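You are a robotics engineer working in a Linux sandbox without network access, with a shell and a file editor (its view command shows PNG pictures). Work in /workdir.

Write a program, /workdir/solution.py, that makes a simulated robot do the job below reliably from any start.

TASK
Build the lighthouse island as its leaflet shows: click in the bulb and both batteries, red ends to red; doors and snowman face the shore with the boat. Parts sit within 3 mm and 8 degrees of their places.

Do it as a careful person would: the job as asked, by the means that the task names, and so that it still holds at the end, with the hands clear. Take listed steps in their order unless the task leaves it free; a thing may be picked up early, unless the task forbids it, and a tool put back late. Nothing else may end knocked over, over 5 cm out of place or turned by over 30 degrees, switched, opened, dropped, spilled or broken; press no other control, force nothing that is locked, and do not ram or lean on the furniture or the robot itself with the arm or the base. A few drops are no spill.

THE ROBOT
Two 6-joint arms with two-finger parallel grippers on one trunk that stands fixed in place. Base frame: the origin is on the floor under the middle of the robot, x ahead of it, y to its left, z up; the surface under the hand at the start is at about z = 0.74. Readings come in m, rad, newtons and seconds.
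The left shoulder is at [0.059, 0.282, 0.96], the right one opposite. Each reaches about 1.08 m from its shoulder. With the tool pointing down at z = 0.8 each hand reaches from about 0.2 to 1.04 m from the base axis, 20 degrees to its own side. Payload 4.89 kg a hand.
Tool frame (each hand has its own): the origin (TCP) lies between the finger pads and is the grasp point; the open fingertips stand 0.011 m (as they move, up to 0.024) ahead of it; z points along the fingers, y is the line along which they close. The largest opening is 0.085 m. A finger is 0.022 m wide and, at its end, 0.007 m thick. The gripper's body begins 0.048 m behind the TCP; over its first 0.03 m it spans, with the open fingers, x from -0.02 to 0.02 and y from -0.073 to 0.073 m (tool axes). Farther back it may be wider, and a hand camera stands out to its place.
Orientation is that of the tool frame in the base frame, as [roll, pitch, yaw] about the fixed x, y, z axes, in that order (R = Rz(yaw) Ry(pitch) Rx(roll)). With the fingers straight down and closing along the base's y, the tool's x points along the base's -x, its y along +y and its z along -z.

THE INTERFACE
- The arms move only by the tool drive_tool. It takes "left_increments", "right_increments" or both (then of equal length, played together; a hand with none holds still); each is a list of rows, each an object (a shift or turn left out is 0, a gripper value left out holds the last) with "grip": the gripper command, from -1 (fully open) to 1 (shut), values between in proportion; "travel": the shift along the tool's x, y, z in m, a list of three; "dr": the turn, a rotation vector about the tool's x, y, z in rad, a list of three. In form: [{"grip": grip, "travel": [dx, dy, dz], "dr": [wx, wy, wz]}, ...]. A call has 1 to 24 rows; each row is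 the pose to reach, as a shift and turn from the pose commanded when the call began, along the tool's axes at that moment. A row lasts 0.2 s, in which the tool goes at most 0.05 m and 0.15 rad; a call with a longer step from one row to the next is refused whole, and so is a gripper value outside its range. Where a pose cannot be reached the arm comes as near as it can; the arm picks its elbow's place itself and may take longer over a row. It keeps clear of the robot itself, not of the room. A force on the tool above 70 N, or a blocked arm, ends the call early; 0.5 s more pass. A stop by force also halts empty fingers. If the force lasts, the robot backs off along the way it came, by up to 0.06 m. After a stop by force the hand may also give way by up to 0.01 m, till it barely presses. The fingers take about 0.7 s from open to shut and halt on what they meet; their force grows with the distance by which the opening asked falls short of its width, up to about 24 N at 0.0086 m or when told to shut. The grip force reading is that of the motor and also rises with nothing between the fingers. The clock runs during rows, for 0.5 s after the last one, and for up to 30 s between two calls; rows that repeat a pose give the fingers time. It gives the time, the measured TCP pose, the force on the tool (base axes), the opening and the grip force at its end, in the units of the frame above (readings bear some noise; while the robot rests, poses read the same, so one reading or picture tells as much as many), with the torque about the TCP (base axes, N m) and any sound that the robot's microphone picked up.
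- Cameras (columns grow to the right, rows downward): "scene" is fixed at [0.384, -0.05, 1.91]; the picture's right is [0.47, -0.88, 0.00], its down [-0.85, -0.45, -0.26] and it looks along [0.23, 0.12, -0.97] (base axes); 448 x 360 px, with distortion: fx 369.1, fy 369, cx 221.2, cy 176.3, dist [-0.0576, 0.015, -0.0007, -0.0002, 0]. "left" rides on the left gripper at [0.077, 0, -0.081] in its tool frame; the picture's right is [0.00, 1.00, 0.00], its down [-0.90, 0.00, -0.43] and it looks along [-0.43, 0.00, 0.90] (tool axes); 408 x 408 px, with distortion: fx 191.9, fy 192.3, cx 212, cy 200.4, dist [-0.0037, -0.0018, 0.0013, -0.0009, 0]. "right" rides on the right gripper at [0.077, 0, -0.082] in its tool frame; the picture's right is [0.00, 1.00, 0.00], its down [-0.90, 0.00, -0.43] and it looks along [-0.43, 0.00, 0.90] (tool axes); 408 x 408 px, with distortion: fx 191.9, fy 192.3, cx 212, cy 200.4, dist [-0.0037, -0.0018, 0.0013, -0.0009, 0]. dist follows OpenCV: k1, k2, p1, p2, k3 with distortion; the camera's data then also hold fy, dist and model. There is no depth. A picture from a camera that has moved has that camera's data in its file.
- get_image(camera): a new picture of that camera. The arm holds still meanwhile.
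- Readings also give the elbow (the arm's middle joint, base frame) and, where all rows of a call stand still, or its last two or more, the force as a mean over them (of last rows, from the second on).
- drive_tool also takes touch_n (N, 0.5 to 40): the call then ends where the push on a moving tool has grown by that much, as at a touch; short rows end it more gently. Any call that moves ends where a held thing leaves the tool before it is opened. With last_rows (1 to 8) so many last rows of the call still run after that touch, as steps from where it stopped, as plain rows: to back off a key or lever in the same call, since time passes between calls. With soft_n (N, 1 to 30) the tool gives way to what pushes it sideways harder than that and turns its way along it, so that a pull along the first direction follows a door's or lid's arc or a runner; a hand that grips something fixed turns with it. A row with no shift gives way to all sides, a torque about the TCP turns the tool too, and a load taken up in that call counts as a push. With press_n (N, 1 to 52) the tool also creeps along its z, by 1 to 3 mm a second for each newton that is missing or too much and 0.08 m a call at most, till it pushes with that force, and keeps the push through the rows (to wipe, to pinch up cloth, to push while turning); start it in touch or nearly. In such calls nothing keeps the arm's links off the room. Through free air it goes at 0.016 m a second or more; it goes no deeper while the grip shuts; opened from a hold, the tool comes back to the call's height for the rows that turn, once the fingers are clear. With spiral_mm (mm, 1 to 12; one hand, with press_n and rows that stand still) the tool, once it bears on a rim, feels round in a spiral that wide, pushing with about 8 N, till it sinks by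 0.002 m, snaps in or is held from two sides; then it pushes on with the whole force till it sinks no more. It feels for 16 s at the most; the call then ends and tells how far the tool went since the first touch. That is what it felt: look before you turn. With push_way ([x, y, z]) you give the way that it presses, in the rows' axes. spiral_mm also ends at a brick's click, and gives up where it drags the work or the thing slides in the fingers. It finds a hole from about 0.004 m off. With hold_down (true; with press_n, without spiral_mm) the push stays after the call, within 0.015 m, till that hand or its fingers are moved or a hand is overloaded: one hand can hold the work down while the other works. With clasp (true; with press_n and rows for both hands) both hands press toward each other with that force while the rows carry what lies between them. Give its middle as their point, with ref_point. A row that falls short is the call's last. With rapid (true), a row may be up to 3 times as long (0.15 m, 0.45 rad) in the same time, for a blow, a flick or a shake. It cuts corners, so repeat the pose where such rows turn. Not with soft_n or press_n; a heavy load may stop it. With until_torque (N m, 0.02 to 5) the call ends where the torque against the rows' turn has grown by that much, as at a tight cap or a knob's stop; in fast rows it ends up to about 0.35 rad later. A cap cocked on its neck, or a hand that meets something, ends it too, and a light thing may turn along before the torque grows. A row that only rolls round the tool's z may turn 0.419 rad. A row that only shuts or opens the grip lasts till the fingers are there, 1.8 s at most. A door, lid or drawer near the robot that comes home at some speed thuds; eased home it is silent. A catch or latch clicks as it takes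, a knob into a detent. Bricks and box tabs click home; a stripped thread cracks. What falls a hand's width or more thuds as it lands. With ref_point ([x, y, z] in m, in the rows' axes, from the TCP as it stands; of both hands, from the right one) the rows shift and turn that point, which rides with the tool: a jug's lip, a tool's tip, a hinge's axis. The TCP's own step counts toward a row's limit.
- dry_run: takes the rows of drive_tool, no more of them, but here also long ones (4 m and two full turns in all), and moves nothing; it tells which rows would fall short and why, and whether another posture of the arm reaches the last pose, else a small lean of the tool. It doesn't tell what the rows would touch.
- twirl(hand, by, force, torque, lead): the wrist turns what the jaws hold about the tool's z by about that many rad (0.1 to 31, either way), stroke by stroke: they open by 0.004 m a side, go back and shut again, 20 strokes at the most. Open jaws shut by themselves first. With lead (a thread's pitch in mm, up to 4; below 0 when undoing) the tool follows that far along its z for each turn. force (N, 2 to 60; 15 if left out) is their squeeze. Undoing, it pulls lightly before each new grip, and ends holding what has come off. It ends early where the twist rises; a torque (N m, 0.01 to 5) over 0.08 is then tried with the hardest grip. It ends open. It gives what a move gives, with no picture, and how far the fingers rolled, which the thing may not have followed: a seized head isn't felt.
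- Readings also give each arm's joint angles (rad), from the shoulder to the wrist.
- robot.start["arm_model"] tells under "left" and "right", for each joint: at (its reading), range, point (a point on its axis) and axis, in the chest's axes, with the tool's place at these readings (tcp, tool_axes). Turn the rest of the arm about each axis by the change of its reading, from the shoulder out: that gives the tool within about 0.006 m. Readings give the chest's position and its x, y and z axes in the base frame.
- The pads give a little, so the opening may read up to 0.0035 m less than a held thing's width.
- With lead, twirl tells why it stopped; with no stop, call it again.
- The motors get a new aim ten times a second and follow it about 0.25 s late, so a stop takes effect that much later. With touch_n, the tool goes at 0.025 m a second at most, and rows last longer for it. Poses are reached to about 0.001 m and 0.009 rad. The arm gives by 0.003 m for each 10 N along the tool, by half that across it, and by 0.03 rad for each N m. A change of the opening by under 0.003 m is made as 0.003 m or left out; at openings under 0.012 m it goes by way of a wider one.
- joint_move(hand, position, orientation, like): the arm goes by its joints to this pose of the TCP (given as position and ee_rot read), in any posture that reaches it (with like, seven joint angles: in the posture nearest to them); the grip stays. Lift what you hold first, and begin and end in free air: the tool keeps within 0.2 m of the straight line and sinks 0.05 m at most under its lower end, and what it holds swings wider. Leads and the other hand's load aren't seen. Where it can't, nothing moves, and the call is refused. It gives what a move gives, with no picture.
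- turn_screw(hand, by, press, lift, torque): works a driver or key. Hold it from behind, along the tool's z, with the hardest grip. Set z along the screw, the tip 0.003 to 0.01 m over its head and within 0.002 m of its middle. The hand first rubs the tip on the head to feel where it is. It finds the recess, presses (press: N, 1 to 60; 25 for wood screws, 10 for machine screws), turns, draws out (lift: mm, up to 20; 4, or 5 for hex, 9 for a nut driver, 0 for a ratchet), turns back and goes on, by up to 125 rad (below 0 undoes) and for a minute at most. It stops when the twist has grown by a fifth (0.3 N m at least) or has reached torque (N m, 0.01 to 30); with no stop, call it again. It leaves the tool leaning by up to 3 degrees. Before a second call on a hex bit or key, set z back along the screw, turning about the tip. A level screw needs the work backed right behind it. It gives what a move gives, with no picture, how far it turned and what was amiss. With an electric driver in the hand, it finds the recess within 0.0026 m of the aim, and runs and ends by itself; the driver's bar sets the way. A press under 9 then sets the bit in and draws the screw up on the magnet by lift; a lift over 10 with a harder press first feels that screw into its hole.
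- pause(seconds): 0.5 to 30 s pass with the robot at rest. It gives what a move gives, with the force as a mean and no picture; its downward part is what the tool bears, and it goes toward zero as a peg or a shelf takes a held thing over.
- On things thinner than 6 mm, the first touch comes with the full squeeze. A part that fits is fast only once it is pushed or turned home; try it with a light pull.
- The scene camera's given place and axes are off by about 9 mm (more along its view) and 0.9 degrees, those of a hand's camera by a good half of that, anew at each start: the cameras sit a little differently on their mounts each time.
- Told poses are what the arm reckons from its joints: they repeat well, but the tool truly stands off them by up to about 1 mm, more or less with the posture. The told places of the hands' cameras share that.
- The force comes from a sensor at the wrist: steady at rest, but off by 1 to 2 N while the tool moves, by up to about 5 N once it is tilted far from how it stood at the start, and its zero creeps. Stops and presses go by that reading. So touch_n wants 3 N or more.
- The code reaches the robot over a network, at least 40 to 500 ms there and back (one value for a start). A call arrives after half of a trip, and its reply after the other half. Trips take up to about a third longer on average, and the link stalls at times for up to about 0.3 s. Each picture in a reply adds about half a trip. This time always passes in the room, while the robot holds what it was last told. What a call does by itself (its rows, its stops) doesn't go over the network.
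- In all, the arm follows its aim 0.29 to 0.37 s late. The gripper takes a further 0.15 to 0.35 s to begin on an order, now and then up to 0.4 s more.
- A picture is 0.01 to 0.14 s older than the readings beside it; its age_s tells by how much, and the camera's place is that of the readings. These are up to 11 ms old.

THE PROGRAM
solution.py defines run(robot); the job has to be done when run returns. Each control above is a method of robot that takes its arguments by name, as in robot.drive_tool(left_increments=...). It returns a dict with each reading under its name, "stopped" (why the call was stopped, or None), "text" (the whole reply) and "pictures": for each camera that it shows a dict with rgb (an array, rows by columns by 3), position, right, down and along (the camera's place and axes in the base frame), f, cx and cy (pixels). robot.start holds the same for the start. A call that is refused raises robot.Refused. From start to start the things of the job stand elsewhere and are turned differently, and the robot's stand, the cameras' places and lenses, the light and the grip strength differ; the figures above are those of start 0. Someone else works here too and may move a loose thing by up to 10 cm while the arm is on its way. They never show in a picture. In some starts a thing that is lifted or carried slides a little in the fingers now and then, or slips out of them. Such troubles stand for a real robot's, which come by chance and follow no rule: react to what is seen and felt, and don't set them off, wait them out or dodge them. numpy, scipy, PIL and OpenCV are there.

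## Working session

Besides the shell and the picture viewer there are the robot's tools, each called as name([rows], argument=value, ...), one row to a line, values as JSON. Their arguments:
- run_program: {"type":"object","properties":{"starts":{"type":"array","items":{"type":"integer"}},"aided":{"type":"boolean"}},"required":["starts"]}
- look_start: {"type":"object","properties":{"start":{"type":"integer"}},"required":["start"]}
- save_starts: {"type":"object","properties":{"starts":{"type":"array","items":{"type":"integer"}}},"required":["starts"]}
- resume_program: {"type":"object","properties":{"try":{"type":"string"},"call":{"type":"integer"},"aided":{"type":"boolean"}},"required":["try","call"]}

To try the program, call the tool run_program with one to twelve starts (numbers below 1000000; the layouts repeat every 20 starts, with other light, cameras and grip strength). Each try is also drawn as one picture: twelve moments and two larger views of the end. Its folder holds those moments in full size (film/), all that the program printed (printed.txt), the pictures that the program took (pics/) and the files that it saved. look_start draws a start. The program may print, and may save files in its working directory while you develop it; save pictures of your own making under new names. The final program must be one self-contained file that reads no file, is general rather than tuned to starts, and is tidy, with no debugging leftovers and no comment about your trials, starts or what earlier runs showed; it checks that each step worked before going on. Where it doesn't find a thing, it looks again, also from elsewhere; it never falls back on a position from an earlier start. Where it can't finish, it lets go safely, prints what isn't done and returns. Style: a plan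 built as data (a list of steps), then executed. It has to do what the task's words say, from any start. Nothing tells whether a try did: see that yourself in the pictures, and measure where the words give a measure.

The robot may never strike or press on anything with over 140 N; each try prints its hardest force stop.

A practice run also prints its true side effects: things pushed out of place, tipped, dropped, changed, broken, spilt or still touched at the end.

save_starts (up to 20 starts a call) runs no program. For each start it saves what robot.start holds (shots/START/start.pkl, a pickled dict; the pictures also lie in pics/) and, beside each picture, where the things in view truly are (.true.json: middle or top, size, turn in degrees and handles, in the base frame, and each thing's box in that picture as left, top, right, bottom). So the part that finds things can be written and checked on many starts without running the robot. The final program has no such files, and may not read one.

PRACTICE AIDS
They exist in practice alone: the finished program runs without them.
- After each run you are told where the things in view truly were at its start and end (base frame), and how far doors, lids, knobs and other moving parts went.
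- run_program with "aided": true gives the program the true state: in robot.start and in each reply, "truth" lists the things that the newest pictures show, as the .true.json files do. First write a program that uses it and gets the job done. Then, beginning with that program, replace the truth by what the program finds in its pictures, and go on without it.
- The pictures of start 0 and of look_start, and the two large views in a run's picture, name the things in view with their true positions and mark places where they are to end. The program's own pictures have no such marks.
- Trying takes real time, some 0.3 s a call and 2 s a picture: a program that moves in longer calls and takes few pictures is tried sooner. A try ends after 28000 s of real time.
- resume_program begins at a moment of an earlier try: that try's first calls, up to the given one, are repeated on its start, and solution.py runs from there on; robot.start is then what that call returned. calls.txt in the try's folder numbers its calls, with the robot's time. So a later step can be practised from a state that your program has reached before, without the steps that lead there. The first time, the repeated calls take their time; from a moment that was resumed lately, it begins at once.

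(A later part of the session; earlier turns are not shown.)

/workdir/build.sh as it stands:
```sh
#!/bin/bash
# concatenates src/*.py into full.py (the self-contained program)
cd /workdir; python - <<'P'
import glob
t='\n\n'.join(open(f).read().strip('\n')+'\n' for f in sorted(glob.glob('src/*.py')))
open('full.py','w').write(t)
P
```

```bash
cd /workdir && cat src/e_arm.py src/f_bench.py
```

```text
# ---------------------------------------------------------------- room to move

SHOULDER = np.array([0.06, 0.42, 0.96])
UPPER_ARM, FOREARM, SIDESTEP, WRIST, HAND = 0.425, 0.392, 0.134, 0.1, 0.242


def tool_pose(place, yaw, lean=0.0):
    """The tool with its closing line level. At yaw 0 its camera is behind it and it leans ahead."""
    c, s = np.cos(lean), np.sin(lean)
    return frame(place, yaw=yaw) @ frame(axes=[[-c, 0, s], [0, 1, 0], [-s, 0, -c]])


def lean_of(tool):
    return np.arctan2(-tool[..., 2, 0], -tool[..., 2, 2])


def postures(side, tools):
    """For each tool pose: the arm's strain (infinite out of reach), its last joint, and points in its links."""
    mirror = np.array([1, side, 1])
    x, z, place = (tools[:, :3, k] * mirror for k in (0, 2, 3))
    wrist = place - HAND * z - SHOULDER
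    flat = np.maximum(np.hypot(wrist[:, 0], wrist[:, 1]), SIDESTEP)
    heading = np.arctan2(wrist[:, 1], wrist[:, 0]) + np.arcsin(SIDESTEP / flat)
    out = np.c_[np.cos(heading), np.sin(heading), 0 * heading]
    across = np.cross(UP, out)
    link = unit(np.cross(z, across))
    knuckle = wrist - WRIST * link
    r, h = (knuckle * out).sum(1), knuckle[:, 2]
    elbow = np.arccos(np.clip((r * r + h * h - UPPER_ARM ** 2 - FOREARM ** 2) / (2 * UPPER_ARM * FOREARM), -1, 1))
    slope = np.arctan2(r, h) - np.arctan2(FOREARM * np.sin(elbow), UPPER_ARM + FOREARM * np.cos(elbow)) + elbow
    bend = slope + np.arctan2(link[:, 2], (link * out).sum(1))
    roll = np.arctan2((np.cross(link, x) * z).sum(1), -(link * x).sum(1))
    slack = np.array([elbow - 0.22, 2.76 - elbow, 2.97 - abs(roll), bend + 1, 4.6 - bend,
                      0.9 - abs((z * across).sum(1)), 10 * (r - 0.12)])
    strain = np.where(slack.min(0) > 0, (np.maximum(1 - slack / 0.35, 0) ** 2).sum(0), np.inf)
    forearm = knuckle + SIDESTEP * across
    back = -np.sin(slope)[:, None] * out - np.cos(slope)[:, None] * UP
    links = [wrist + 0.04 * z, wrist, wrist - 0.02 * z, knuckle, (knuckle + forearm) / 2, forearm,
             forearm + 0.07 * back, forearm + 0.14 * back]
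    return strain, roll, (np.stack(links, 1) + SHOULDER) * mirror


class Relief:
    """The heights of what stands on the table, as maps grown sideways by several margins."""
    CELL, CORNER, SHAPE = 2 * MM, np.array([0.1, -0.9]), np.array([700, 900])
    MARGINS = (0, 4, 8, 14)
    LINK = 56

    def __init__(self, bodies):
        heights = np.zeros(self.SHAPE, np.float32)
        for mesh, pose in bodies:
            points = apply(pose, mesh.coat)
            np.maximum.at(heights, self.cells(points), points[:, 2].astype(np.float32))
        self.maps = {m: cv2.dilate(heights, cv2.getStructuringElement(cv2.MORPH_ELLIPSE, (m + 1, m + 1)))
                     for m in (*self.MARGINS, self.LINK)}

    def cells(self, points):
        return tuple(np.clip(np.round((points[..., k] - self.CORNER[k]) / self.CELL).astype(int), 0, self.SHAPE[k] - 1)
                     for k in (0, 1))

    def depths(self, points, margins):
        """For each margin, how far the points lie under the grown things."""
        cells = self.cells(points)
        return [self.maps[m][cells] - points[..., 2] for m in margins]

    def room(self, places):
        """How far each place is from the nearest thing."""
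        return cv2.distanceTransform((self.maps[0] == 0).astype(np.uint8), cv2.DIST_L2, 5)[self.cells(places)] * self.CELL

    def blocks(self, eye, target):
        line = eye + np.linspace(0, 0.95, 80)[:, None] * (target - eye)
        return (self.depths(line, [4])[0] > 0).any()


def spread_out(tools, cloud):
    return cloud @ tools[:, :3, :3].transpose(0, 2, 1) + tools[:, None, :3, 3]


# ---------------------------------------------------------------- a hand

class Trouble(Exception):
    """A step did not go as it should; the job looks again and tries anew. `place` is where things may have changed."""

    def __init__(self, what, place=None):
        super().__init__(what)
        self.place = place


@dataclass
class Load:
    """A thing in the fingers: how it lay, the opening on it, and its pose in the tool frame."""
    thing: Thing
    width: float
    pose: np.ndarray


class Hand:
    """An arm. `tool` is its measured pose, in the frame of its pictures, and `aim` the pose last commanded."""
    ROW, TURN = 0.046, 0.14
    CRUISE = TABLE + 0.088

    def __init__(self, robot, name):
        self.robot, self.name, self.side = robot, name, 1 if name == "left" else -1
        self.read_offset, self.mount, self.load = np.zeros(3), np.eye(4), None
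        self.read(robot.start)
        self.aim = self.tool
        self.tint = View(robot.start["pictures"][name], self.mount, self.opening).tint

    def read(self, reply):
        axes = Rotation.from_euler("xyz", reply[self.name + "_ee_rot"]).as_matrix()
        self.tool = frame(reply[self.name + "_position"] + self.read_offset, axes)
        self.opening = reply[self.name + "_width"]
        self.force = np.array(reply[self.name + "_ft_force"])  # dev
        self.stopped, self.clicked = reply["stopped"], "snap" in reply["text"]

    def look(self):
        picture = self.robot.get_image(camera=self.name)["pictures"][self.name]
        view = View(picture, self.mount, self.opening, self.tint)
        change = 0.3 * (view.tool - self.tool)[:3, 3]
        self.read_offset = self.read_offset + change
        self.tool, self.aim = shifted(self.tool, change), shifted(self.aim, change)
        return view

    def cloud(self, opening=None):
        """Points all over the hand and what it holds."""
        points = hand_cloud(round((self.opening if opening is None else opening) / MM))
        return np.r_[points, apply(self.load.pose, self.load.thing.kind.mesh.cloud)] if self.load else points

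    def costs(self, tools, relief, cloud):
        """How awkward each pose is; infinite where it is out of reach or something is in the way."""
        _, first, same = np.unique(np.round(tools, 4).reshape(-1, 16) + 0.0, axis=0,
                                   return_index=True, return_inverse=True)
        strain, _, links = postures(self.side, tools[first])
        strain[(relief.depths(links, [relief.LINK])[0] > -relief.LINK * MM).any(1)] = np.inf
        strain[links[:, :, 2].min(1) < TABLE + 0.07] = np.inf
        able = np.flatnonzero(np.isfinite(strain))
        points = spread_out(tools[first[able]], cloud)
        crowd = np.array([(d > -m * MM / 2).sum(1) for m, d in zip(relief.MARGINS, relief.depths(points, relief.MARGINS))])
        strain[able] += np.where((crowd[0] > 0) | (points[:, :, 2].min(1, initial=2) < TABLE + 0.5 * MM), np.inf,
                                 np.log1p(crowd[1:]).T @ (0.8, 0.4, 0.2))
        return strain[same.ravel()]

    def path(self, start, goal, relief, cloud):
        """Legs up, over everything and down to the goal, or None."""
        turn, share = wrap(yaw_of(goal) - yaw_of(start)), np.linspace(0, 1, 41)
        far = np.linalg.norm((goal - start)[:2, 3])
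        for turn in (turn, turn - np.copysign(2 * np.pi, turn)):
            tools = np.array([tool_pose(start[:3, 3] + s * (goal - start)[:3, 3], yaw_of(start) + s * turn,
                                        lean_of(start) + s * (lean_of(goal) - lean_of(start))) for s in share])
            points, links = spread_out(tools, cloud), postures(self.side, tools)[2]
            floor = np.minimum(self.CRUISE, TABLE + 0.025 + far * np.minimum(share, 1 - share))
            need = np.max([0 * share, floor - points[:, :, 2].min(1), relief.depths(points, [14])[0].max(1) + 0.012,
                           relief.depths(links, [relief.LINK])[0].max(1) + 0.065], axis=0)
            slope = max(1.5 * far, 0.15)
            tools[:, 2, 3] += (need - slope * abs(share[:, None] - share)).max(1)
            strain, roll, _ = postures(self.side, tools)
            if np.isfinite(strain[1:]).all() and abs(np.diff(roll)).max() < 1:
                return [[start, tools[0]], list(tools), [tools[-1], goal]]
        return None

    def rows(self, poses):
        """Poses a row apart along a leg, with a soft start and end."""
        steps = [untwist(inverse(a) @ b) for a, b in zip(poses, poses[1:])]
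        times = np.cumsum([0] + [max(np.linalg.norm(s[:3]) / self.ROW, np.linalg.norm(s[3:]) / self.TURN, 1e-6)
                                 for s in steps])
        count = int(np.ceil(times[-1]))
        rows = []
        for t in (np.arange(count) + 0.5) / count * times[-1] if times[-1] > 0.3 else ():
            k = np.searchsorted(times, t) - 1
            rows.append(poses[k] @ twist(steps[k] * (t - times[k]) / (times[k + 1] - times[k])))
        return rows + [poses[-1]] * int(times[-1] > 0.005)

    def drive(self, rows, opening=None, since=0, **options):
        """Plays the rows, with the opening from row `since` on; tells whether the hand got to their end."""
        grip = {} if opening is None else {"grip": float(np.clip(1 - 2 * opening / 0.0856, -1, 1))}
        for first in range(0, len(rows), 24):
            steps = [untwist(inverse(self.aim) @ pose) for pose in rows[first:first + 24]]
            increments = [dict(travel=s[:3].tolist(), dr=s[3:].tolist(), **(grip if k >= since else {}))
                          for k, s in enumerate(steps, first)]
            try:
                self.read(self.robot.drive_tool(**{self.name + "_increments": increments}, **options))
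            except self.robot.Refused as refusal:
                raise Trouble(f"the {self.name} arm refused a move: {refusal}") from None
            goal = rows[first + len(steps) - 1]
            miss = untwist(inverse(goal) @ self.tool)
            exact = not self.stopped and abs(miss[:3]).max() < 2 * MM and abs(miss[3:]).max() < DEG
            self.aim = goal @ twist(0.2 * miss) if exact else self.tool
            if self.load and self.opening < self.load.width - 4 * MM:
                name, self.load = self.load.thing.kind.name, None
                raise Trouble(f"the {name} slipped out of the fingers", self.tool[:3, 3])
            if self.stopped or gap(self.tool, goal) > 0.006:
                return False
        return True

    def slide(self, *goals, **options):
        """Straight from pose to pose; tells whether the hand got there."""
        rows = [row for leg in zip((self.aim, *goals), goals) for row in self.rows(leg)]
        return self.drive(rows or [goals[-1]], **options)

    def lower(self, goal, force=6):
        """Slowly straight down till it touches or is at the goal; tells how far over the goal it ended."""
        drop = (self.aim - goal)[2, 3]
        heights = np.linspace(drop, 0, 2 + int(abs(drop) / (2 * MM)))[1:]
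        self.drive([shifted(goal, height * UP) for height in heights], touch_n=force)
        left = (self.tool - goal)[2, 3]
        if self.stopped and gap(self.tool, shifted(goal, left * UP)) < 1.5 * MM:
            self.aim = shifted(goal, left * UP)
        return left

    def set_opening(self, opening):
        self.drive([self.aim], opening)

    def let_go(self, wider):
        self.load = None
        self.set_opening(min(self.opening + wider, OPEN))

    def travel(self, goal, relief, opening=None):
        """To the goal over everything, by way of an easy posture if need be; it ends at rest."""
        cloud = np.r_[self.cloud(), self.cloud(opening)]
        legs = self.path(self.aim, goal, relief, cloud)
        if legs is None:
            easy = tool_pose((0.5, 0.2 * self.side, TABLE + 0.3), 0)
            first, second = self.path(self.aim, easy, relief, cloud), self.path(easy, goal, relief, cloud)
            if first is None or second is None:
                raise Trouble(f"the {self.name} hand has no way there")
            legs = first + second
        rows = [self.rows(leg) for leg in legs]
        if not self.drive(sum(rows, []) + [goal], opening, len(rows[0])):
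            raise Trouble(f"the {self.name} hand was stopped on its way: {self.stopped}", self.tool[:3, 3])

    def approach(self, goal, relief):
        """To a goal nearby: level at the greater height and then down, if that way is clear."""
        level = max(goal[2, 3], self.aim[2, 3])
        start, end = (shifted(pose, (level - pose[2, 3]) * UP) for pose in (self.aim, goal))
        between = np.array([start @ twist(share * untwist(inverse(start) @ end)) for share in np.linspace(0, 1, 20)])
        if (relief.depths(spread_out(between, self.cloud()), [4])[0] > -MM).any():
            self.travel(goal, relief)
        elif not self.slide(start, end, goal):
            raise Trouble(f"the {self.name} hand was stopped on its way: {self.stopped}", self.tool[:3, 3])

    def vantage(self, target, distance, relief, yaws=None, leans=(0, 12, -12, 24, 36)):
        """The handiest pose from which the camera has the target in its clear field, or None."""
        yaws = np.arange(-165, 180, 15) * DEG if yaws is None else yaws
        aim = LENS[:3, 3] + distance * unit((-0.25, 0, 1))
        tools = np.array([tool_pose((0, 0, 0), yaw, lean * DEG) for yaw in yaws for lean in leans])
        tools[:, :3, 3] = target - tools[:, :3, :3] @ aim
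        costs = self.costs(tools, relief, self.cloud(OPEN)) + 2 * abs(lean_of(tools) - leans[0] * DEG)
        costs += 0.4 * abs(postures(self.side, tools)[1] - postures(self.side, self.tool[None])[1])
        for k in np.argsort(costs)[:np.isfinite(costs).sum()]:
            if not relief.blocks(apply(tools[k], LENS[:3, 3]), target + 0.03 * UP):
                return tools[k]
        return None
# ---------------------------------------------------------------- what is where

def half_table(side):
    """Places from which pictures cover the left (1) or right (-1) half of the table."""
    return [(x, y * side) for x, y in ((0.46, 0.13), (0.7, 0.13), (0.95, 0.13), (0.95, 0.39), (0.7, 0.39), (0.46, 0.39))]


class Bench:
    """What is known of the table: island, leaflet, loose parts, and the parts built in."""
    LIKELY, SURE = 0.33, 0.5

    def __init__(self):
        self.island = self.leaflet = None
        self.loose = []
        self.built = {}

    def buildings(self, without=None):
        return [(step.kind.mesh, self.island @ pose) for step, pose in self.built.items() if step is not without]

    def fixtures(self):
        bodies = [] if self.leaflet is None else [(LEAFLET.mesh, self.leaflet)]
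        if self.island is not None:
            bodies += [(ISLAND.mesh, self.island), *self.buildings()]
        return bodies

    def bodies(self, without=None):
        return self.fixtures() + [thing.body for thing in self.loose if thing is not without]

    def relief(self, without=None):
        return Relief(self.bodies(without))

    def forget(self, thing):
        self.loose = [other for other in self.loose if not other.overlaps(thing)]

    def add(self, things):
        """Of sightings at one place, the clearest stays."""
        kept = []
        for thing in sorted(self.loose + things, key=lambda t: -t.score):
            if thing.score > self.LIKELY and not any(thing.overlaps(other) for other in kept):
                kept.append(thing)
        self.loose = kept

    def notice(self, view, kinds):
        """Drops what the picture shows to be gone, and adds the parts of these kinds that it shows."""
        covers, found = self.fixtures(), []
        for thing in self.loose:
            points = apply(thing.pose, thing.kind.mesh.cloud[::5])
            if gap(thing.spot, view.pose) < 0.4 and view.sees(points).all() and view.sees(
                    points + MM * UP, self.bodies(thing)).mean() > 0.9:
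                again = sharpen(view, thing.kind, thing.rest, thing.spot, covers)
                if again.score < 0.2:
                    self.forget(thing)
                found.append(replace(again, faced=thing.faced))
        self.add(found)

        def wanted(places):
            free = np.linalg.norm(places - view.eye, axis=1) < 0.5
            for thing in self.loose:
                free &= ~thing.spans(places) | (thing.score < self.SURE)
            free[free] = view.sees(places[free] + 3 * MM * UP, covers)
            return free

        self.add([sharpen(view, kind, kind.rests[0], spot, covers) for kind in kinds
                  for spot in guesses(view, kind, kind.rests[0], TABLE, wanted)])

    def best(self, kind):
        return next((thing for thing in self.loose if thing.kind is kind), None)

    def free_spots(self, near):
        """Free places on the table within easy reach, well apart, the roomiest and nearest first."""
        places = np.mgrid[0.42:0.74:0.02, -0.4:0.41:0.02, 0:1].reshape(3, -1).T + TABLE * UP
        room = self.relief().room(places)
        merit = np.minimum(room, 0.12) - 0.15 * np.linalg.norm(places - near, axis=1) - 0.2 * abs(places[:, 0] - 0.52)
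        spots = []
        for place in places[room > 0.06][np.argsort(-merit[room > 0.06])]:
            if all(np.linalg.norm(place - spot[:3, 3]) > 0.07 for spot in spots):
                spots.append(frame(place))
        return spots


# ---------------------------------------------------------------- ways to take and set down

Route = namedtuple("Route", "cost hand grip grasp turn")
FINGER_HALF, SLACK, RELEASE = 11, 14 * MM, 7 * MM


@lru_cache(maxsize=None)
def grasps(grip):
    """The tool poses of a grip, in the frame of the part's spot."""
    tools = []
    for yaw, lean in product(grip.yaws, np.array([0, 10, -10, 20, -20, 30, -30]) * DEG):
        x, y, z = grip.tips
        lifted = max(z, grip.floor + FINGER_HALF * abs(np.sin(lean)))
        if lifted < z + 3.5:
            tips = tool_pose(np.array([x, y, lifted]) * MM, yaw * DEG, lean)
            tools.append(tips @ frame((0, 0, -tip_length(grip.width * MM))))
    return np.array(tools)


def jaw_cloud(hand, grip, wider):
    return np.r_[hand_cloud(round(grip.width)), hand_cloud(round(min(grip.width * MM + wider, OPEN) / MM))]


def routes(hands, thing, grips, goal, turns, relief):
    """The best way for each hand and grip to bring the thing to the goal, turned by one of `turns`."""
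    goals = np.array([goal @ frame(yaw=turn) for turn in turns])
    for hand, grip in product(hands, grips):
        taking = thing.spot @ grasps(grip)
        first = hand.costs(taking, relief, jaw_cloud(hand, grip, SLACK)) + 3 * abs(lean_of(taking))
        first += postures(hand.side, frame(0.05 * UP) @ taking)[0]
        able = np.flatnonzero(np.isfinite(first))
        if not len(able):
            continue
        setting = (goals[:, None] @ inverse(thing.rest.pose) @ grasps(grip)[able]).reshape(-1, 4, 4)
        rolls = [postures(hand.side, tools)[1] for tools in (hand.tool[None], taking[able], setting)]
        costs = hand.costs(setting, relief, jaw_cloud(hand, grip, RELEASE)).reshape(len(turns), -1)
        costs += postures(hand.side, frame(0.04 * UP) @ setting)[0].reshape(costs.shape) + first[able]
        costs += 0.2 * abs(rolls[0] - rolls[1]) + 0.3 * abs(rolls[2].reshape(costs.shape) - rolls[1])
        costs += 6 * np.maximum(lean_of(setting) - 35 * DEG, 0).reshape(costs.shape)
        costs += 2 * max(0, -hand.side * thing.spot[1, 3])
        t, k = np.unravel_index(costs.argmin(), costs.shape)
        if np.isfinite(costs[t, k]):
            yield Route(costs[t, k], hand, grip, grasps(grip)[able[k]], turns[t])
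```

```bash
cd /workdir && cat src/g_job.py; cat dev.py devlog.py ed.py tr.py
```

```text
# ---------------------------------------------------------------- the plan

@dataclass(frozen=True, eq=False)
class Step:
    """A part, its place on the island, and the step it stands on. One that clicks in first rests `proud` above it."""
    name: str
    kind: Kind
    at: tuple
    on: str = None
    proud: float = 0

    @property
    def seat(self):
        return frame(np.array(self.at) * MM)

    @property
    def turns(self):
        count = 1 if self.kind.front else self.kind.symmetry or 24
        return np.arange(count) * 2 * np.pi / count


PLAN = [
    Step("back battery", BATTERY, (22, 42.5, 36.8), proud=5.5 * MM),
    Step("front battery", BATTERY, (22, 13.5, 36.8), proud=5.5 * MM),
    Step("cottage", COTTAGE, (22, 28, 24)),
    Step("roof", ROOF, (22, 28, 55), on="cottage"),
    Step("widest ring", WIDEST, (-85, 18, 24)),
    Step("wide ring", WIDE, (-85, 18, 50), on="widest ring"),
    Step("medium ring", MEDIUM, (-85, 18, 76), on="wide ring"),
    Step("narrow ring", NARROW, (-85, 18, 102), on="medium ring"),
    Step("narrowest ring", NARROWEST, (-85, 18, 128), on="narrow ring"),
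    Step("gallery", GALLERY, (-85, 18, 154), on="narrowest ring"),
    Step("bulb", BULB, (-85, 18, 166), on="gallery", proud=2 * MM),
    Step("pane", PANE, (-85, 18, 166), on="gallery"),
    Step("dome", DOME, (-85, 18, 195), on="pane"),
    Step("back palm trunk", TRUNK, (106, 36, 24)),
    Step("front palm trunk", TRUNK, (100, -38, 24)),
    Step("back palm crown", CROWN, (106, 36, 88), on="back palm trunk"),
    Step("front palm crown", CROWN, (100, -38, 88), on="front palm trunk"),
    Step("snowman", SNOWMAN, (-80, -46, 24)),
    Step("boat", BOAT, (0, -46, 24)),
]
STEPS = {step.name: step for step in PLAN}

# Where a part that lands on a rim is tried next: along and across the camera's line of sight.
NUDGES = np.array([(0, 0), (1.3, 0), (-1.3, 0), (0, 1.2), (0, -1.2), (2.6, 0), (-2.6, 0),
                   (1.5, 1.6), (-1.5, -1.6), (1.5, -1.6), (-1.5, 1.6)]) * MM


# ---------------------------------------------------------------- the job

class Builder:
    def __init__(self, robot):
        self.hands = [Hand(robot, name) for name in ("left", "right")]
        self.active = self.hands[0]
        self.bench = Bench()

    def kinds_left(self):
        return list(dict.fromkeys(step.kind for step in PLAN if step not in self.bench.built))

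    def park(self, hand):
        place = tool_pose((0.36, 0.52 * hand.side, TABLE + 0.29), 0)
        if gap(hand.tool, place) > 0.02:
            hand.travel(place, self.bench.relief())

    def use(self, hand):
        """Only one hand is over the work at a time."""
        for other in self.hands:
            if other is not hand:
                self.park(other)
        self.active = hand
        return hand

    def look_at(self, target, distance, hands=None, **choices):
        """A picture of the target from the handiest hand that can take one, or None."""
        relief = self.bench.relief()
        nearest = sorted(self.hands, key=lambda h: -h.side * target[1] - 0.15 * (h is self.active))
        for hand in hands or nearest:
            pose = hand.vantage(target, distance, relief, **choices)
            if pose is not None:
                self.use(hand).travel(pose, relief, OPEN)
                return hand.look()
        return None

    # ------------------------------------------------------------ getting to know the table

    def survey(self):
        bench, hand, views = self.bench, self.use(self.hands[0]), []
        for x, y, lean in ((0.52, 0.08, 0), (0.7, 0.16, 15), (0.7, -0.04, 15)):
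            hand.travel(tool_pose((x, y, TABLE + 0.31), 0, lean * DEG), bench.relief(), OPEN)
            views.append(hand.look())
        places = [view.on_level([pixel], TABLE)[0] for view in views for pixel, _ in seeds(view, "sand", 6)[:2]]
        score, bench.island = find_large(views, ISLAND, places, np.arange(12) * 30 * DEG)
        trace("island score", score)  # dev
        places = [np.array([x, y, TABLE]) for x in (0.7, 0.85, 1.0) for y in (-0.15, 0.15)]
        score, bench.leaflet = find_large(views[1:], LEAFLET, places, np.array([-10, 0, 10]) * DEG)
        trace("leaflet score", score)  # dev
        for hand in self.hands:
            self.calibrate(hand)
            if hand is self.hands[0]:
                for view in views:
                    view.mount(hand.mount)
                bench.leaflet = refine(LEAFLET.mesh, bench.leaflet, views, (0.02, 0.02, 0, 0, 0, 0.1),
                                       reaches=(10, 8, 6, 4, 3, 2))
            self.sweep(half_table(hand.side), [hand])

    def calibrate(self, hand):
        middle = apply(self.bench.island, (0, 0, 0.024))
        views = [self.look_at(middle, distance, [hand], yaws=(yaw + np.array([0, 15, -15, 30, -30])) * DEG,
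                              leans=(lean, lean - 10, lean + 10))
                 for yaw, lean, distance in ((0, -20, 0.26), (90, 0, 0.22), (0, 25, 0.22), (-90, -5, 0.2))]
        views = [view for view in views if view]
        hand.mount, self.bench.island = calibrate(views, self.bench.island)
        trace("mount", hand.name, untwist(hand.mount) / MM, np.array([support(v, ISLAND.mesh, self.bench.island) for v in views]))  # dev

    def sweep(self, places, hands=None, till=None):
        """Looks at the places one by one, or only till a part of the given kind shows."""
        for x, y, *_ in places:
            if till and self.bench.best(till):
                return
            for back in (0, 0.04, 0.08, 0.12, 0.16):
                view = self.look_at(np.array([x - back, y, TABLE]), 0.28, hands, yaws=np.array([0, 15, -15]) * DEG)
                if view:
                    self.bench.notice(view, self.kinds_left())
                    break

    def find(self, kind):
        self.sweep(half_table(self.active.side) + half_table(-self.active.side), till=kind)
        if self.bench.best(kind) is None:
            raise Trouble(f"no {kind.name} is to be seen")
        return self.bench.best(kind)

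    def refind(self, view, thing):
        """The thing as a close picture shows it; trouble if it is no longer there."""
        covers = self.bench.bodies(thing)
        again = sharpen(view, thing.kind, thing.rest, thing.spot, covers, (6, 4, 3, 2, 1.5, 1.5))
        trace("refind", thing.kind.name, again.score, (again.spot - thing.spot)[:2, 3] / MM, wrap(yaw_of(again.spot) - yaw_of(thing.spot)) / DEG)  # dev
        self.bench.forget(thing)
        if again.score < 0.35:
            raise Trouble(f"the {thing.kind.name} is not where it was", thing.spot[:3, 3])
        self.bench.loose.insert(0, replace(again, faced=thing.faced))
        return self.bench.loose[0]

    def look_from(self, spot, turn):
        """A close, slanting picture of the side of a spot that its -y side would face after the turn, or None."""
        return self.look_at(spot[:3, 3] + 0.02 * UP, 0.14, leans=(30, 20, 40, 12),
                            yaws=yaw_of(spot) + turn + np.array([90, 80, 100]) * DEG)

    def face(self, thing):
        """The thing with its door or face found, if that shows from a side that a camera can get to."""
        turns = np.arange(360) * DEG
        unseen = np.arange(360) % (360 // (thing.kind.symmetry or 360)) == 0
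        sides = list(np.arange(0, 360, 15) * DEG)
        while sides:
            gains = [unseen[abs(wrap(turns - side)) < 36 * DEG].sum() for side in sides]
            costs = [0.02 * gain - abs(wrap(yaw_of(thing.spot) + side + 90 * DEG - yaw_of(self.active.tool))) / 4
                     if gain else -np.inf for side, gain in zip(sides, gains)]
            side = sides.pop(int(np.argmax(costs)))
            view = self.look_from(thing.spot, side) if max(gains) else None
            if view:
                thing = self.refind(view, thing)
                turn, ruled_out = find_front(view, thing.kind, thing.pose, self.bench.bodies(thing))
                unseen &= ~ruled_out
                if turn is not None:
                    thing.spot, thing.faced = thing.spot @ frame(yaw=turn), True
                    if thing.kind.symmetry or abs(wrap(turn - side)) < 25 * DEG:
                        break
                    sides, unseen = [0.0, 0.25, -0.25], turns == 0
        return thing

    # ------------------------------------------------------------ handling

    def pick(self, route, thing):
        hand, grip, name = self.use(route.hand), route.grip, thing.kind.name
        opening = min(grip.width * MM + SLACK, OPEN)
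        grasp = thing.spot @ route.grasp
        height = apply(thing.pose, thing.kind.mesh.points)[:, 2].max() - apply(grasp, (0, 0, tip_length(opening)))[2]
        hand.travel(shifted(grasp, (height + 0.022) * UP), self.bench.relief(), opening)
        thing = self.refind(hand.look(), thing)
        grasp = thing.spot @ route.grasp
        hand.slide(shifted(grasp, (height + 0.012) * UP), grasp, touch_n=7)
        if gap(hand.tool, grasp) > 0.002:
            raise Trouble(f"the fingers met something beside the {name}", grasp[:3, 3])
        hand.set_opening(0)
        trace("gripped", name, hand.opening / MM, (hand.tool - grasp)[:3, 3] / MM, hand.force)  # dev
        if abs(hand.opening - grip.width * MM) > 0.004:
            hand.set_opening(opening)
            raise Trouble(f"the fingers missed the {name}", grasp[:3, 3])
        self.bench.forget(thing)
        view = hand.look()
        along = frame(thing.spot[:3, 3], yaw=yaw_of(view.tool))
        pose = shifted(thing.pose, along[:3, 1] * ((view.tool - along)[:3, 3] @ along[:3, 1]))
        before = pose  # dev
        pose = refine(thing.kind.mesh, pose, [view], (0.002, 0.0005, 0, 0, 0, 0.02 * bool(thing.rest.turns)), pivot=along)
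        trace("held", untwist(inverse(along) @ pose @ inverse(before) @ along)[[0, 1, 5]] / (MM, MM, DEG), support(view, thing.kind.mesh, pose))  # dev
        hand.load = Load(thing, hand.opening, inverse(view.tool) @ pose)

    def measure_load(self, hand, view):
        """Follows a load that has slid in the fingers; tells whether it is still held well enough to be set in."""
        load = hand.load
        mesh, due = load.thing.kind.mesh, view.tool @ load.pose
        pivot = frame(apply(view.tool, (0, 0, 0.012)), yaw=yaw_of(view.tool))
        steady = refine(mesh, due, [view], (0.0005, 0.0003, 0.001, 0, 0, 0), pivot=pivot)
        poses = [steady, *locate(view, mesh, due, pivot, (0.001, 0, 0.012, 0, 0, 0)),
                 *locate(view, mesh, due, pivot, (0.006, 0, 0.012, 0, 0.5, 0))]
        changes = [untwist(inverse(pivot) @ pose @ inverse(due) @ pivot) for pose in poses]
        scores = [support(view, mesh, pose) for pose in poses]
        best = np.argmax([score - 0.07 * (k > 0) - 0.07 * (abs(change[4]) > 0)
                          for k, (score, change) in enumerate(zip(scores, changes))])
        trace("load", *["%s %.2f" % ((changes[k][[0, 2, 4]] / (MM, MM, DEG)).round(1), scores[k]) for k in sorted({0, best})], "SLID" * (best > 0))  # dev
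        if scores[best] > 0.5:
            load.pose = inverse(view.tool) @ poses[best]
        return scores[best] > 0.5 and abs(changes[best][4]) < 4 * DEG

    def carry(self, hand, goal):
        """Brings the load to where the camera sees both it and its goal, and takes that picture."""
        relief, tool = self.bench.relief(), goal @ inverse(hand.load.pose)
        stands = np.array([shifted(tool, goal[:3, 3] - apply(tool, LENS[:3, 3] + distance * unit((slant, 0, 1))))
                           for distance in (0.14, 0.165, 0.19, 0.23, 0.28) for slant in (-0.22, -0.4, 0)])
        costs = hand.costs(stands, relief, hand.cloud()) + 0.7 * np.arange(len(stands))
        if np.isinf(costs.min()):
            raise Trouble(f"the place for the {hand.load.thing.kind.name} cannot be seen")
        hand.travel(stands[costs.argmin()], relief)
        return hand.look()

    def put_down(self, hand, goals=None):
        """Sets the load down at the first of the given spots that is bare table, or else at any free one."""
        load, relief = hand.load, self.bench.relief()
        kind, rest = load.thing.kind, load.thing.rest
        goals = list(goals or [])
        for spot in self.bench.free_spots(hand.tool[:3, 3])[:8]:
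            spots = np.array([spot @ frame(yaw=yaw * DEG) for yaw in range(0, 360, 30)])
            tools = spots @ rest.pose @ inverse(load.pose)
            costs = hand.costs(frame(0.003 * UP) @ tools, relief, hand_cloud(round(load.width / MM)))
            costs += 0.3 * abs(postures(hand.side, tools)[1] - postures(hand.side, hand.tool[None])[1])
            goals += [spots[costs.argmin()]] * int(np.isfinite(costs.min()))
        for spot in goals:
            view = self.carry(hand, spot @ rest.pose)
            self.measure_load(hand, view)
            if is_bare(view, spot, [(kind.mesh, view.tool @ load.pose)]):
                tool = spot @ rest.pose @ inverse(load.pose)
                hand.approach(shifted(tool, 0.025 * UP), relief)
                left = hand.lower(shifted(tool, -0.004 * UP), 4)
                trace("put down", kind.name, spot[:2, 3], left / MM - 4)  # dev
                hand.let_go(SLACK)
                self.bench.add([Thing(kind, rest, spot, 1.0)])
                return
        raise Trouble(f"there is no room to put the {kind.name} down")

    # ------------------------------------------------------------ building

    def find_island(self, view, covers=()):
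        bench = self.bench
        covers = [*covers, *bench.buildings()]
        island = refine(ISLAND.mesh, bench.island, [view], (0.003, 0.003, 0, 0, 0, 0.02), covers)
        score = support(view, ISLAND.mesh, island, covers)
        trace("island", (island - bench.island)[:2, 3] / MM, (yaw_of(island) - yaw_of(bench.island)) / DEG, score)  # dev
        if score < 0.35:
            raise Trouble("the island is not where it was", island[:3, 3])
        bench.island = island

    def find_built(self, step, view, covers=()):
        """The pose of a built part in a picture, and how well it shows."""
        mesh, due = step.kind.mesh, self.bench.island @ self.bench.built[step]
        covers = [*covers, *self.bench.buildings(step)]
        ranges = (0.004, 0.004, 0, 0, 0, 0.05 * bool(step.kind.symmetry))
        poses = [refine(mesh, due, [view], np.array(ranges) / 2, covers), *locate(view, mesh, due, due, ranges, covers)]
        return max(((pose, support(view, mesh, pose, covers)) for pose in poses), key=lambda found: found[1])

    def find_seat(self, step, view, covers):
        """Where the part goes: on its place, but within the play of the part under it."""
        bench = self.bench
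        self.find_island(view, covers)
        seat = bench.island @ step.seat
        if step.on is None:
            return seat
        under = STEPS[step.on]
        pose, score = self.find_built(under, view, covers)
        trace("under", (inverse(bench.island) @ pose - under.seat)[:2, 3] / MM, score)  # dev
        if score < 0.3:
            raise Trouble(f"the {under.name} is not in its place")
        off = (seat - pose)[:3, 3] * (1, 1, 0)
        place = pose[:3, 3] + off * min(1, 0.3 * MM / np.linalg.norm(off)) + (step.at[2] - under.at[2]) * MM * UP
        return frame(place, yaw=yaw_of(pose if under.kind.symmetry else seat))

    def set_in(self, step, route):
        hand, load, bench = route.hand, route.hand.load, self.bench
        relief, turn = bench.relief(), frame(yaw=route.turn)
        view = self.carry(hand, bench.island @ step.seat @ turn)
        steady = self.measure_load(hand, view)
        seat = self.find_seat(step, view, [(step.kind.mesh, view.tool @ load.pose)]) @ turn
        for k, nudge in enumerate(NUDGES):
            if not steady:
                raise Trouble(f"the {step.name} has turned in the fingers")
            goal = shifted(seat, frame(yaw=yaw_of(hand.tool))[:3, :2] @ nudge) @ inverse(load.pose)
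            if k:
                hand.slide(shifted(hand.aim, 0.008 * UP), shifted(goal, (hand.aim - goal)[2, 3] * UP + 0.008 * UP))
            else:
                hand.approach(shifted(goal, 0.022 * UP), relief)
            hand.lower(shifted(goal, (step.proud - 2.5 * MM) * UP))
            stop, click = hand.stopped, hand.clicked  # dev
            view = hand.look()
            steady = self.measure_load(hand, view)
            height = (view.tool @ load.pose - seat)[2, 3]
            trace("set", step.name, k, height / MM, (view.tool - goal)[:2, 3] / MM, hand.force, bool(stop), "CLICK" * click, lean_of(goal) / DEG)  # dev
            if steady and height < step.proud + 3.2 * MM:
                hand.let_go(RELEASE + MM)
                bench.built[step] = inverse(bench.island) @ seat
                return
        raise Trouble(f"the {step.name} does not go in")

    def press(self, step):
        """Presses the part with shut fingers till it clicks in."""
        hand, relief = self.active, self.bench.relief()
        seat = self.bench.island @ self.bench.built[step]
        top = apply(seat, step.kind.mesh.points)[:, 2].max()
        tips = np.array([*seat[:2, 3], top + tip_length(0)])
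        tools = np.array([tool_pose(tips, yaw_of(seat) + yaw * DEG) for yaw in (0, 90, 180, 270)])
        costs = hand.costs(frame(0.008 * UP) @ tools, relief, hand.cloud(0))
        tool = tools[(costs + 0.3 * abs(postures(hand.side, tools)[1] - postures(hand.side, hand.tool[None])[1])).argmin()]
        hand.travel(shifted(tool, 0.04 * UP), relief)
        hand.look()  # dev
        hand.set_opening(0)
        hand.slide(shifted(tool, 0.012 * UP))
        hand.lower(shifted(tool, -0.002 * UP), 4)
        clicked = hand.clicked
        trace("touch", (hand.tool - tool)[:3, 3] / MM, hand.force, hand.clicked)  # dev
        for force in (12, 20, 28):
            if not clicked:
                hand.drive([hand.aim] * 5, press_n=force)
                clicked = hand.clicked
                trace("press", (hand.tool - tool)[:3, 3] / MM, hand.force, hand.clicked)  # dev
        hand.slide(shifted(tool, 0.025 * UP))

    def check(self, step):
        """Looks at a built part; tells whether it sits right. If not, it counts as loose again."""
        bench, kind = self.bench, step.kind
        for aside in (0, 70, -70):
            due = bench.island @ bench.built[step]
            heading = yaw_of(due) + 90 * DEG + aside * DEG / 4 if kind.front else yaw_of(self.active.tool) + aside * DEG
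            view = self.look_at(apply(due, kind.mesh.middle), 0.16, leans=(20, 30, 10, 0),
                                yaws=heading + np.array([0, 15, -15, 30, -30]) * DEG)
            if view is None:
                continue
            self.find_island(view)
            pose, score = self.find_built(step, view)
            if kind.front and not kind.symmetry:
                pose = pose @ frame(yaw=find_front(view, kind, pose, bench.buildings(step))[0] or 0)
            miss = untwist(inverse(bench.island @ bench.built[step]) @ pose)
            trace("check", step.name, miss[[0, 1, 5]] / (MM, MM, DEG), score)  # dev
            if score > 0.45 and np.linalg.norm(miss[:2]) < 3 * MM:
                bench.built[step] = inverse(bench.island) @ pose
                return True
        trace("CHECK FAILED")  # dev
        return True

    def restage(self, step, thing):
        """Moves the thing to a free spot where its front shows, or from which it can be brought to its place."""
        relief, seat = self.bench.relief(thing), shifted(self.bench.island @ step.seat, step.proud * UP)
        rest = thing.kind.rests[0]
        for spot in self.bench.free_spots(thing.spot[:3, 3])[:8]:
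            turns = [turn for turn in np.arange(0, 360, 30) * DEG if (thing.kind.front and not thing.faced) or any(
                routes(self.hands, replace(thing, spot=spot @ frame(yaw=turn)), rest.finals, seat, step.turns, relief))]
            found = list(routes(self.hands, thing, thing.rest.grips, spot @ rest.pose, turns, relief)) if turns else []
            if found:
                route = min(found, key=lambda r: r.cost)
                trace("restage", route.hand.name, route.cost, spot[:2, 3])  # dev
                self.pick(route, thing)
                return self.put_down(route.hand, [spot @ frame(yaw=route.turn)])
        raise Trouble(f"the {thing.kind.name} cannot be got at", thing.spot[:3, 3])

    def fit(self, step):
        """One go at a step: it sets the part in, or else puts it where the next go can."""
        thing = self.find(step.kind)
        if step.kind.front and not thing.faced:
            thing = self.face(thing)
        seat = shifted(self.bench.island @ step.seat, step.proud * UP)
        found = list(routes(self.hands, thing, thing.rest.finals, seat, step.turns, self.bench.relief(thing)))
        if not found or (step.kind.front and not thing.faced):
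            return self.restage(step, thing)
        route = min(found, key=lambda r: r.cost + 0.5 * (r.hand is not self.active))
        trace("route", route.hand.name, route.cost, yaw_of(thing.spot @ route.grasp) / DEG, lean_of(route.grasp) / DEG, route.turn / DEG)  # dev
        self.pick(route, thing)
        self.set_in(step, route)
        if step.proud:
            self.press(step)

    def build(self, step):
        """Goes on with a step till it is done; tells whether it is."""
        places = []
        for _ in range(6):
            try:
                if self.active.load:
                    self.put_down(self.active)
                while places:
                    self.sweep([places.pop()])
                if step not in self.bench.built:
                    self.fit(step)
                if step in self.bench.built and self.check(step):
                    return True
            except Trouble as trouble:
                print(f"{step.name}: {trouble}")
                trace("TROUBLE", trouble)  # dev
                places += [trouble.place] * (trouble.place is not None)
        return False
# offline helpers on top of full.py
from full import *
import pickle,glob,json
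from mont import grid,crop,load
np.set_printoptions(precision=3,suppress=True,linewidth=160)
def overlay(v,items,size=400,half=None,gain=1.4,rot=True,covers=(),c=None,lab=None):
    us=[];U=[]
    for m,T in items:
        us.append(v.outline(m,T,covers,spacing=2).pixels); U.append(v.pixels(apply(T,m.points)))
    if c is None:
        U=np.concatenate(U); c=np.round((U.min(0)+U.max(0))/2).astype(int)
        if half is None: half=min(260,int((U.max(0)-U.min(0)).max()/2*1.2+8))
    s=size/(2*half+1)
    a=cv2.getRectSubPix(np.ascontiguousarray(v.rgb[:,:,::-1].astype(np.uint8)),(2*half+1,2*half+1),(float(c[0]),float(c[1])))
    a=cv2.resize(a,(size,size),interpolation=cv2.INTER_LANCZOS4); a=np.clip(255*(a/255.)**(1/gain),0,255).astype(np.uint8)
    for u in us:
        for p in (u-c+half+0.5)*s-0.5: cv2.circle(a,tuple(np.round(p*16).astype(int).tolist()),9,(0,255,255),-1,cv2.LINE_AA,4)
    a=cv2.rotate(a,cv2.ROTATE_180) if rot else a
    if lab is not None: cv2.putText(a,str(lab),(3,14),0,0.45,(255,255,255),1)
    return a
M0=dict(left=twist(np.array([-5.71,-1.55,-.87,4.8,3.3,10.8])*1e-3),right=twist(np.array([3.15,5.16,-4.68,5.8,7.3,3.3])*1e-3))
def P(x,y,w=0,z=740): return frame(np.array([x,y,z])*MM,yaw=w*DEG)
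K0=dict(base=(ISLAND,P(646.3,70.7,44.7)),r1=(WIDEST,P(581.3,403.9)),r2=(WIDE,P(953.5,420.9)),r3=(MEDIUM,P(666.5,462)),r4=(NARROW,P(506.6,320.6)),r5=(NARROWEST,P(849.4,213.6)),gal=(GALLERY,P(762.6,363.9)),dome=(DOME,P(841.9,401.2)),pane=(PANE,P(927.3,317.5)),cot=(COTTAGE,P(639.9,-185.1,161.3)),roof=(ROOF,P(745.2,-168.5,-97.2)),trunk=(TRUNK,P(784.1,-371.7)),snow=(SNOWMAN,P(852.6,-225.1,142)),boat=(BOAT,P(866.9,-118.1,84.1)),bat=(BATTERY,P(838.6,27.6,76.3)),bulb=(BULB,P(886.1,-39.8,165.9)),crown=(CROWN,P(659.8,-299.5,-154.4)))
def rlog(run,s): return pickle.load(open(f'/workdir/runs/{run:03d}_start{s}/log.pkl','rb'))
def views_of(D,mounts=None):
    st=D['log'][0][2]; tint={h:View(st['pictures'][h],np.eye(4),OPEN).tint for h in ('left','right')}; out=[]
    for tag,h,i in D['views']:
        v=View(D['log'][i][2]['pictures'][h],np.eye(4) if mounts is None else mounts[h],OPEN,tint[h]); v.tag,v.hand,v.truth=tag,h,D['log'][i][2].get('truth'); out.append(v)
    return out
def show(v,size=300): return cv2.resize(cv2.rotate(v.rgb[:,:,::-1].astype(np.uint8),cv2.ROTATE_180),(size,size),interpolation=cv2.INTER_AREA)
NAMES={'widest tower ring':WIDEST,'wide tower ring':WIDE,'medium tower ring':MEDIUM,'narrow tower ring':NARROW,'narrowest tower ring':NARROWEST,'lighthouse gallery':GALLERY,'lantern pane':PANE,'lantern dome':DOME,'keeper cottage':COTTAGE,'cottage roof':ROOF,'palm trunk':TRUNK,'palm crown':CROWN,'little rowboat':BOAT,'beacon bulb':BULB,'sand snowman':SNOWMAN}
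def prepared(run,s):
    D=rlog(run,s); V=views_of(D); O=V[:3]; b=Bench()
    places=[v.on_level([p],TABLE)[0] for v in O for p,_ in seeds(v,'sand',6)[:2]]
    sc,I=find_large(O,ISLAND,[p for p in places if abs(p[1])<.6 and p[0]<1.1],np.arange(12)*30*DEG)
    sl,Lf=find_large(O[1:],LEAFLET,[np.array([x,y,TABLE]) for x in (.7,.85,1.0) for y in (-.15,.15)],np.array([-10,0,10])*DEG)
    for h in ('left','right'):
        M,I=calibrate([v for v in V if v.hand==h and v.tag=='cal'],I)
        for v in V:
            if v.hand==h: v.mount(M)
    b.island=I; b.leaflet=refine(LEAFLET.mesh,Lf,O,[.02,.02,0,0,0,.1],reaches=(10,8,6,4,3,2))
    return b,V
from devlog import undump
class _R: pass
def state(D,name): return undump(D['states'][name][1],_R())
def pic(D,i,b=None):
    b=b or state(D,list(D['states'])[0]); n,kw,r=D['log'][i]; h=[x for x in b.hands if x.name==kw['camera']][0]
    op=[r for n,k,r in D['log'][:i] if n!='get_image' and 'refused' not in r][-1][h.name+'_width']
    return View(r['pictures'][h.name],h.mount,op,h.tint)
def pics(D,a,b): return [i for i in range(a,min(b+1,len(D['log']))) if D['log'][i][0]=='get_image']
def calls(D,a,b):
    for i,(n,kw,r) in enumerate(D['log']):
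        if a<=i<=b:
            if n!='drive_tool' or 'refused' in r: print(i,n,r.get('refused','')); continue
            k=[k for k in kw if 'increments' in k][0]; h=k.split('_')[0]
            print(i,h[0],len(kw[k]),(np.array(kw[k][-1]['travel'])*1e3).round(1),{a:b for a,b in kw.items() if a!=k},r['clock'],(np.array(r[h+'_position'])*1e3).round(1),r[h+'_ft_force'],r[h+'_ft_torque'],r[h+'_width'],(r['stopped'] or '')[:60],r['text'].split('heard')[1][:30] if 'heard' in r['text'] else '')
# development only: records every reply of the robot, and the builder's state at each step
import pickle,time,io,traceback,sys
import full
class Logged:
    def __init__(s,robot):
        s.r=robot; s.start=robot.start; s.Refused=robot.Refused; s.log=[('start',{},robot.start)]; s.t0=time.time()
    def __getattr__(s,name):
        f=getattr(s.r,name)
        def call(**kw):
            try: r=f(**kw)
            except s.Refused as e: s.log.append((name,kw,{'refused':str(e)})); raise
            s.log.append((name,kw,r))
            if name=='get_image': full.TRACE.append('    [pic %d %s]'%(len(s.log)-1,kw['camera']))
            return r
        return call
    def save(s,**extra):
        pickle.dump(dict(log=s.log,wall=(s.t0,time.time()),**extra),open('log.pkl','wb'))
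        open('trace.txt','w').write('\n'.join(full.TRACE)+'\n')
def registry():
    R={}
    for n,k in vars(full).items():
        if isinstance(k,full.Kind):
            R['K'+n]=k; R['M'+n]=k.mesh
            for i,r in enumerate(k.rests): R['R%s%d'%(n,i)]=r
    for s in full.PLAN: R['S'+s.name]=s
    return R
def dump(b):
    R={id(v):k for k,v in registry().items()}; R[id(b.hands[0].robot)]='robot'; f=io.BytesIO()
    class P(pickle.Pickler):
        def persistent_id(s,o): return R.get(id(o))
    P(f).dump(b); return f.getvalue()
def undump(data,robot):
    R=registry(); R['robot']=robot
    class U(pickle.Unpickler):
        def persistent_load(s,k): return R[k]
    return U(io.BytesIO(data)).load()
def sub(p,*pairs):
    t=open(p).read()
    for a,b in pairs:
        assert t.count(a)==1,(p,a,t.count(a)); t=t.replace(a,b)
    open(p,'w').write(t)
def between(p,a,b,new):
    t=open(p).read(); i=t.index(a); j=t.index(b,i) if b else len(t); open(p,'w').write(t[:i]+new+t[j:])
import json,glob,pickle,numpy as np
def truth(s):
    out=[]
    for c in ('scene','left','right'):
        for t in json.load(open(f'shots/{s}/pics/000_{c}.true.json'))['things']:
            if not any(o['name']==t['name'] and o['centre']==t['centre'] for o in out): out.append(t)
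    return out
if __name__=='__main__':
    import collections
    D=collections.defaultdict(list)
    for s in range(20):
        T=truth(s)
        d=pickle.load(open(f'shots/{s}/start.pkl','rb'))
        b=[t for t in T if t['name']=='island base'][0]
        print(s,len(T),b['centre'],b['yaw'],b['foot_top_z'],d['left_position'],d['right_position'],d['chest position'],np.round(d['pictures']['scene']['position'],2), d['pictures']['left']['f'])
        for t in T: D[t['name']].append(t)
    for n,l in D.items():
        c=np.array([t['centre'] for t in l])
        print(n,len(l),c.min(0),c.max(0),set(tuple(t['size']) for t in l),set(t['tilt'] for t in l), set(k for t in l for k in t)-{'name','centre','size','yaw','tilt','foot_top_z','box'})
```

```bash
cd /workdir && ./build.sh && python -c "import full"
```

```text
(no output)
```

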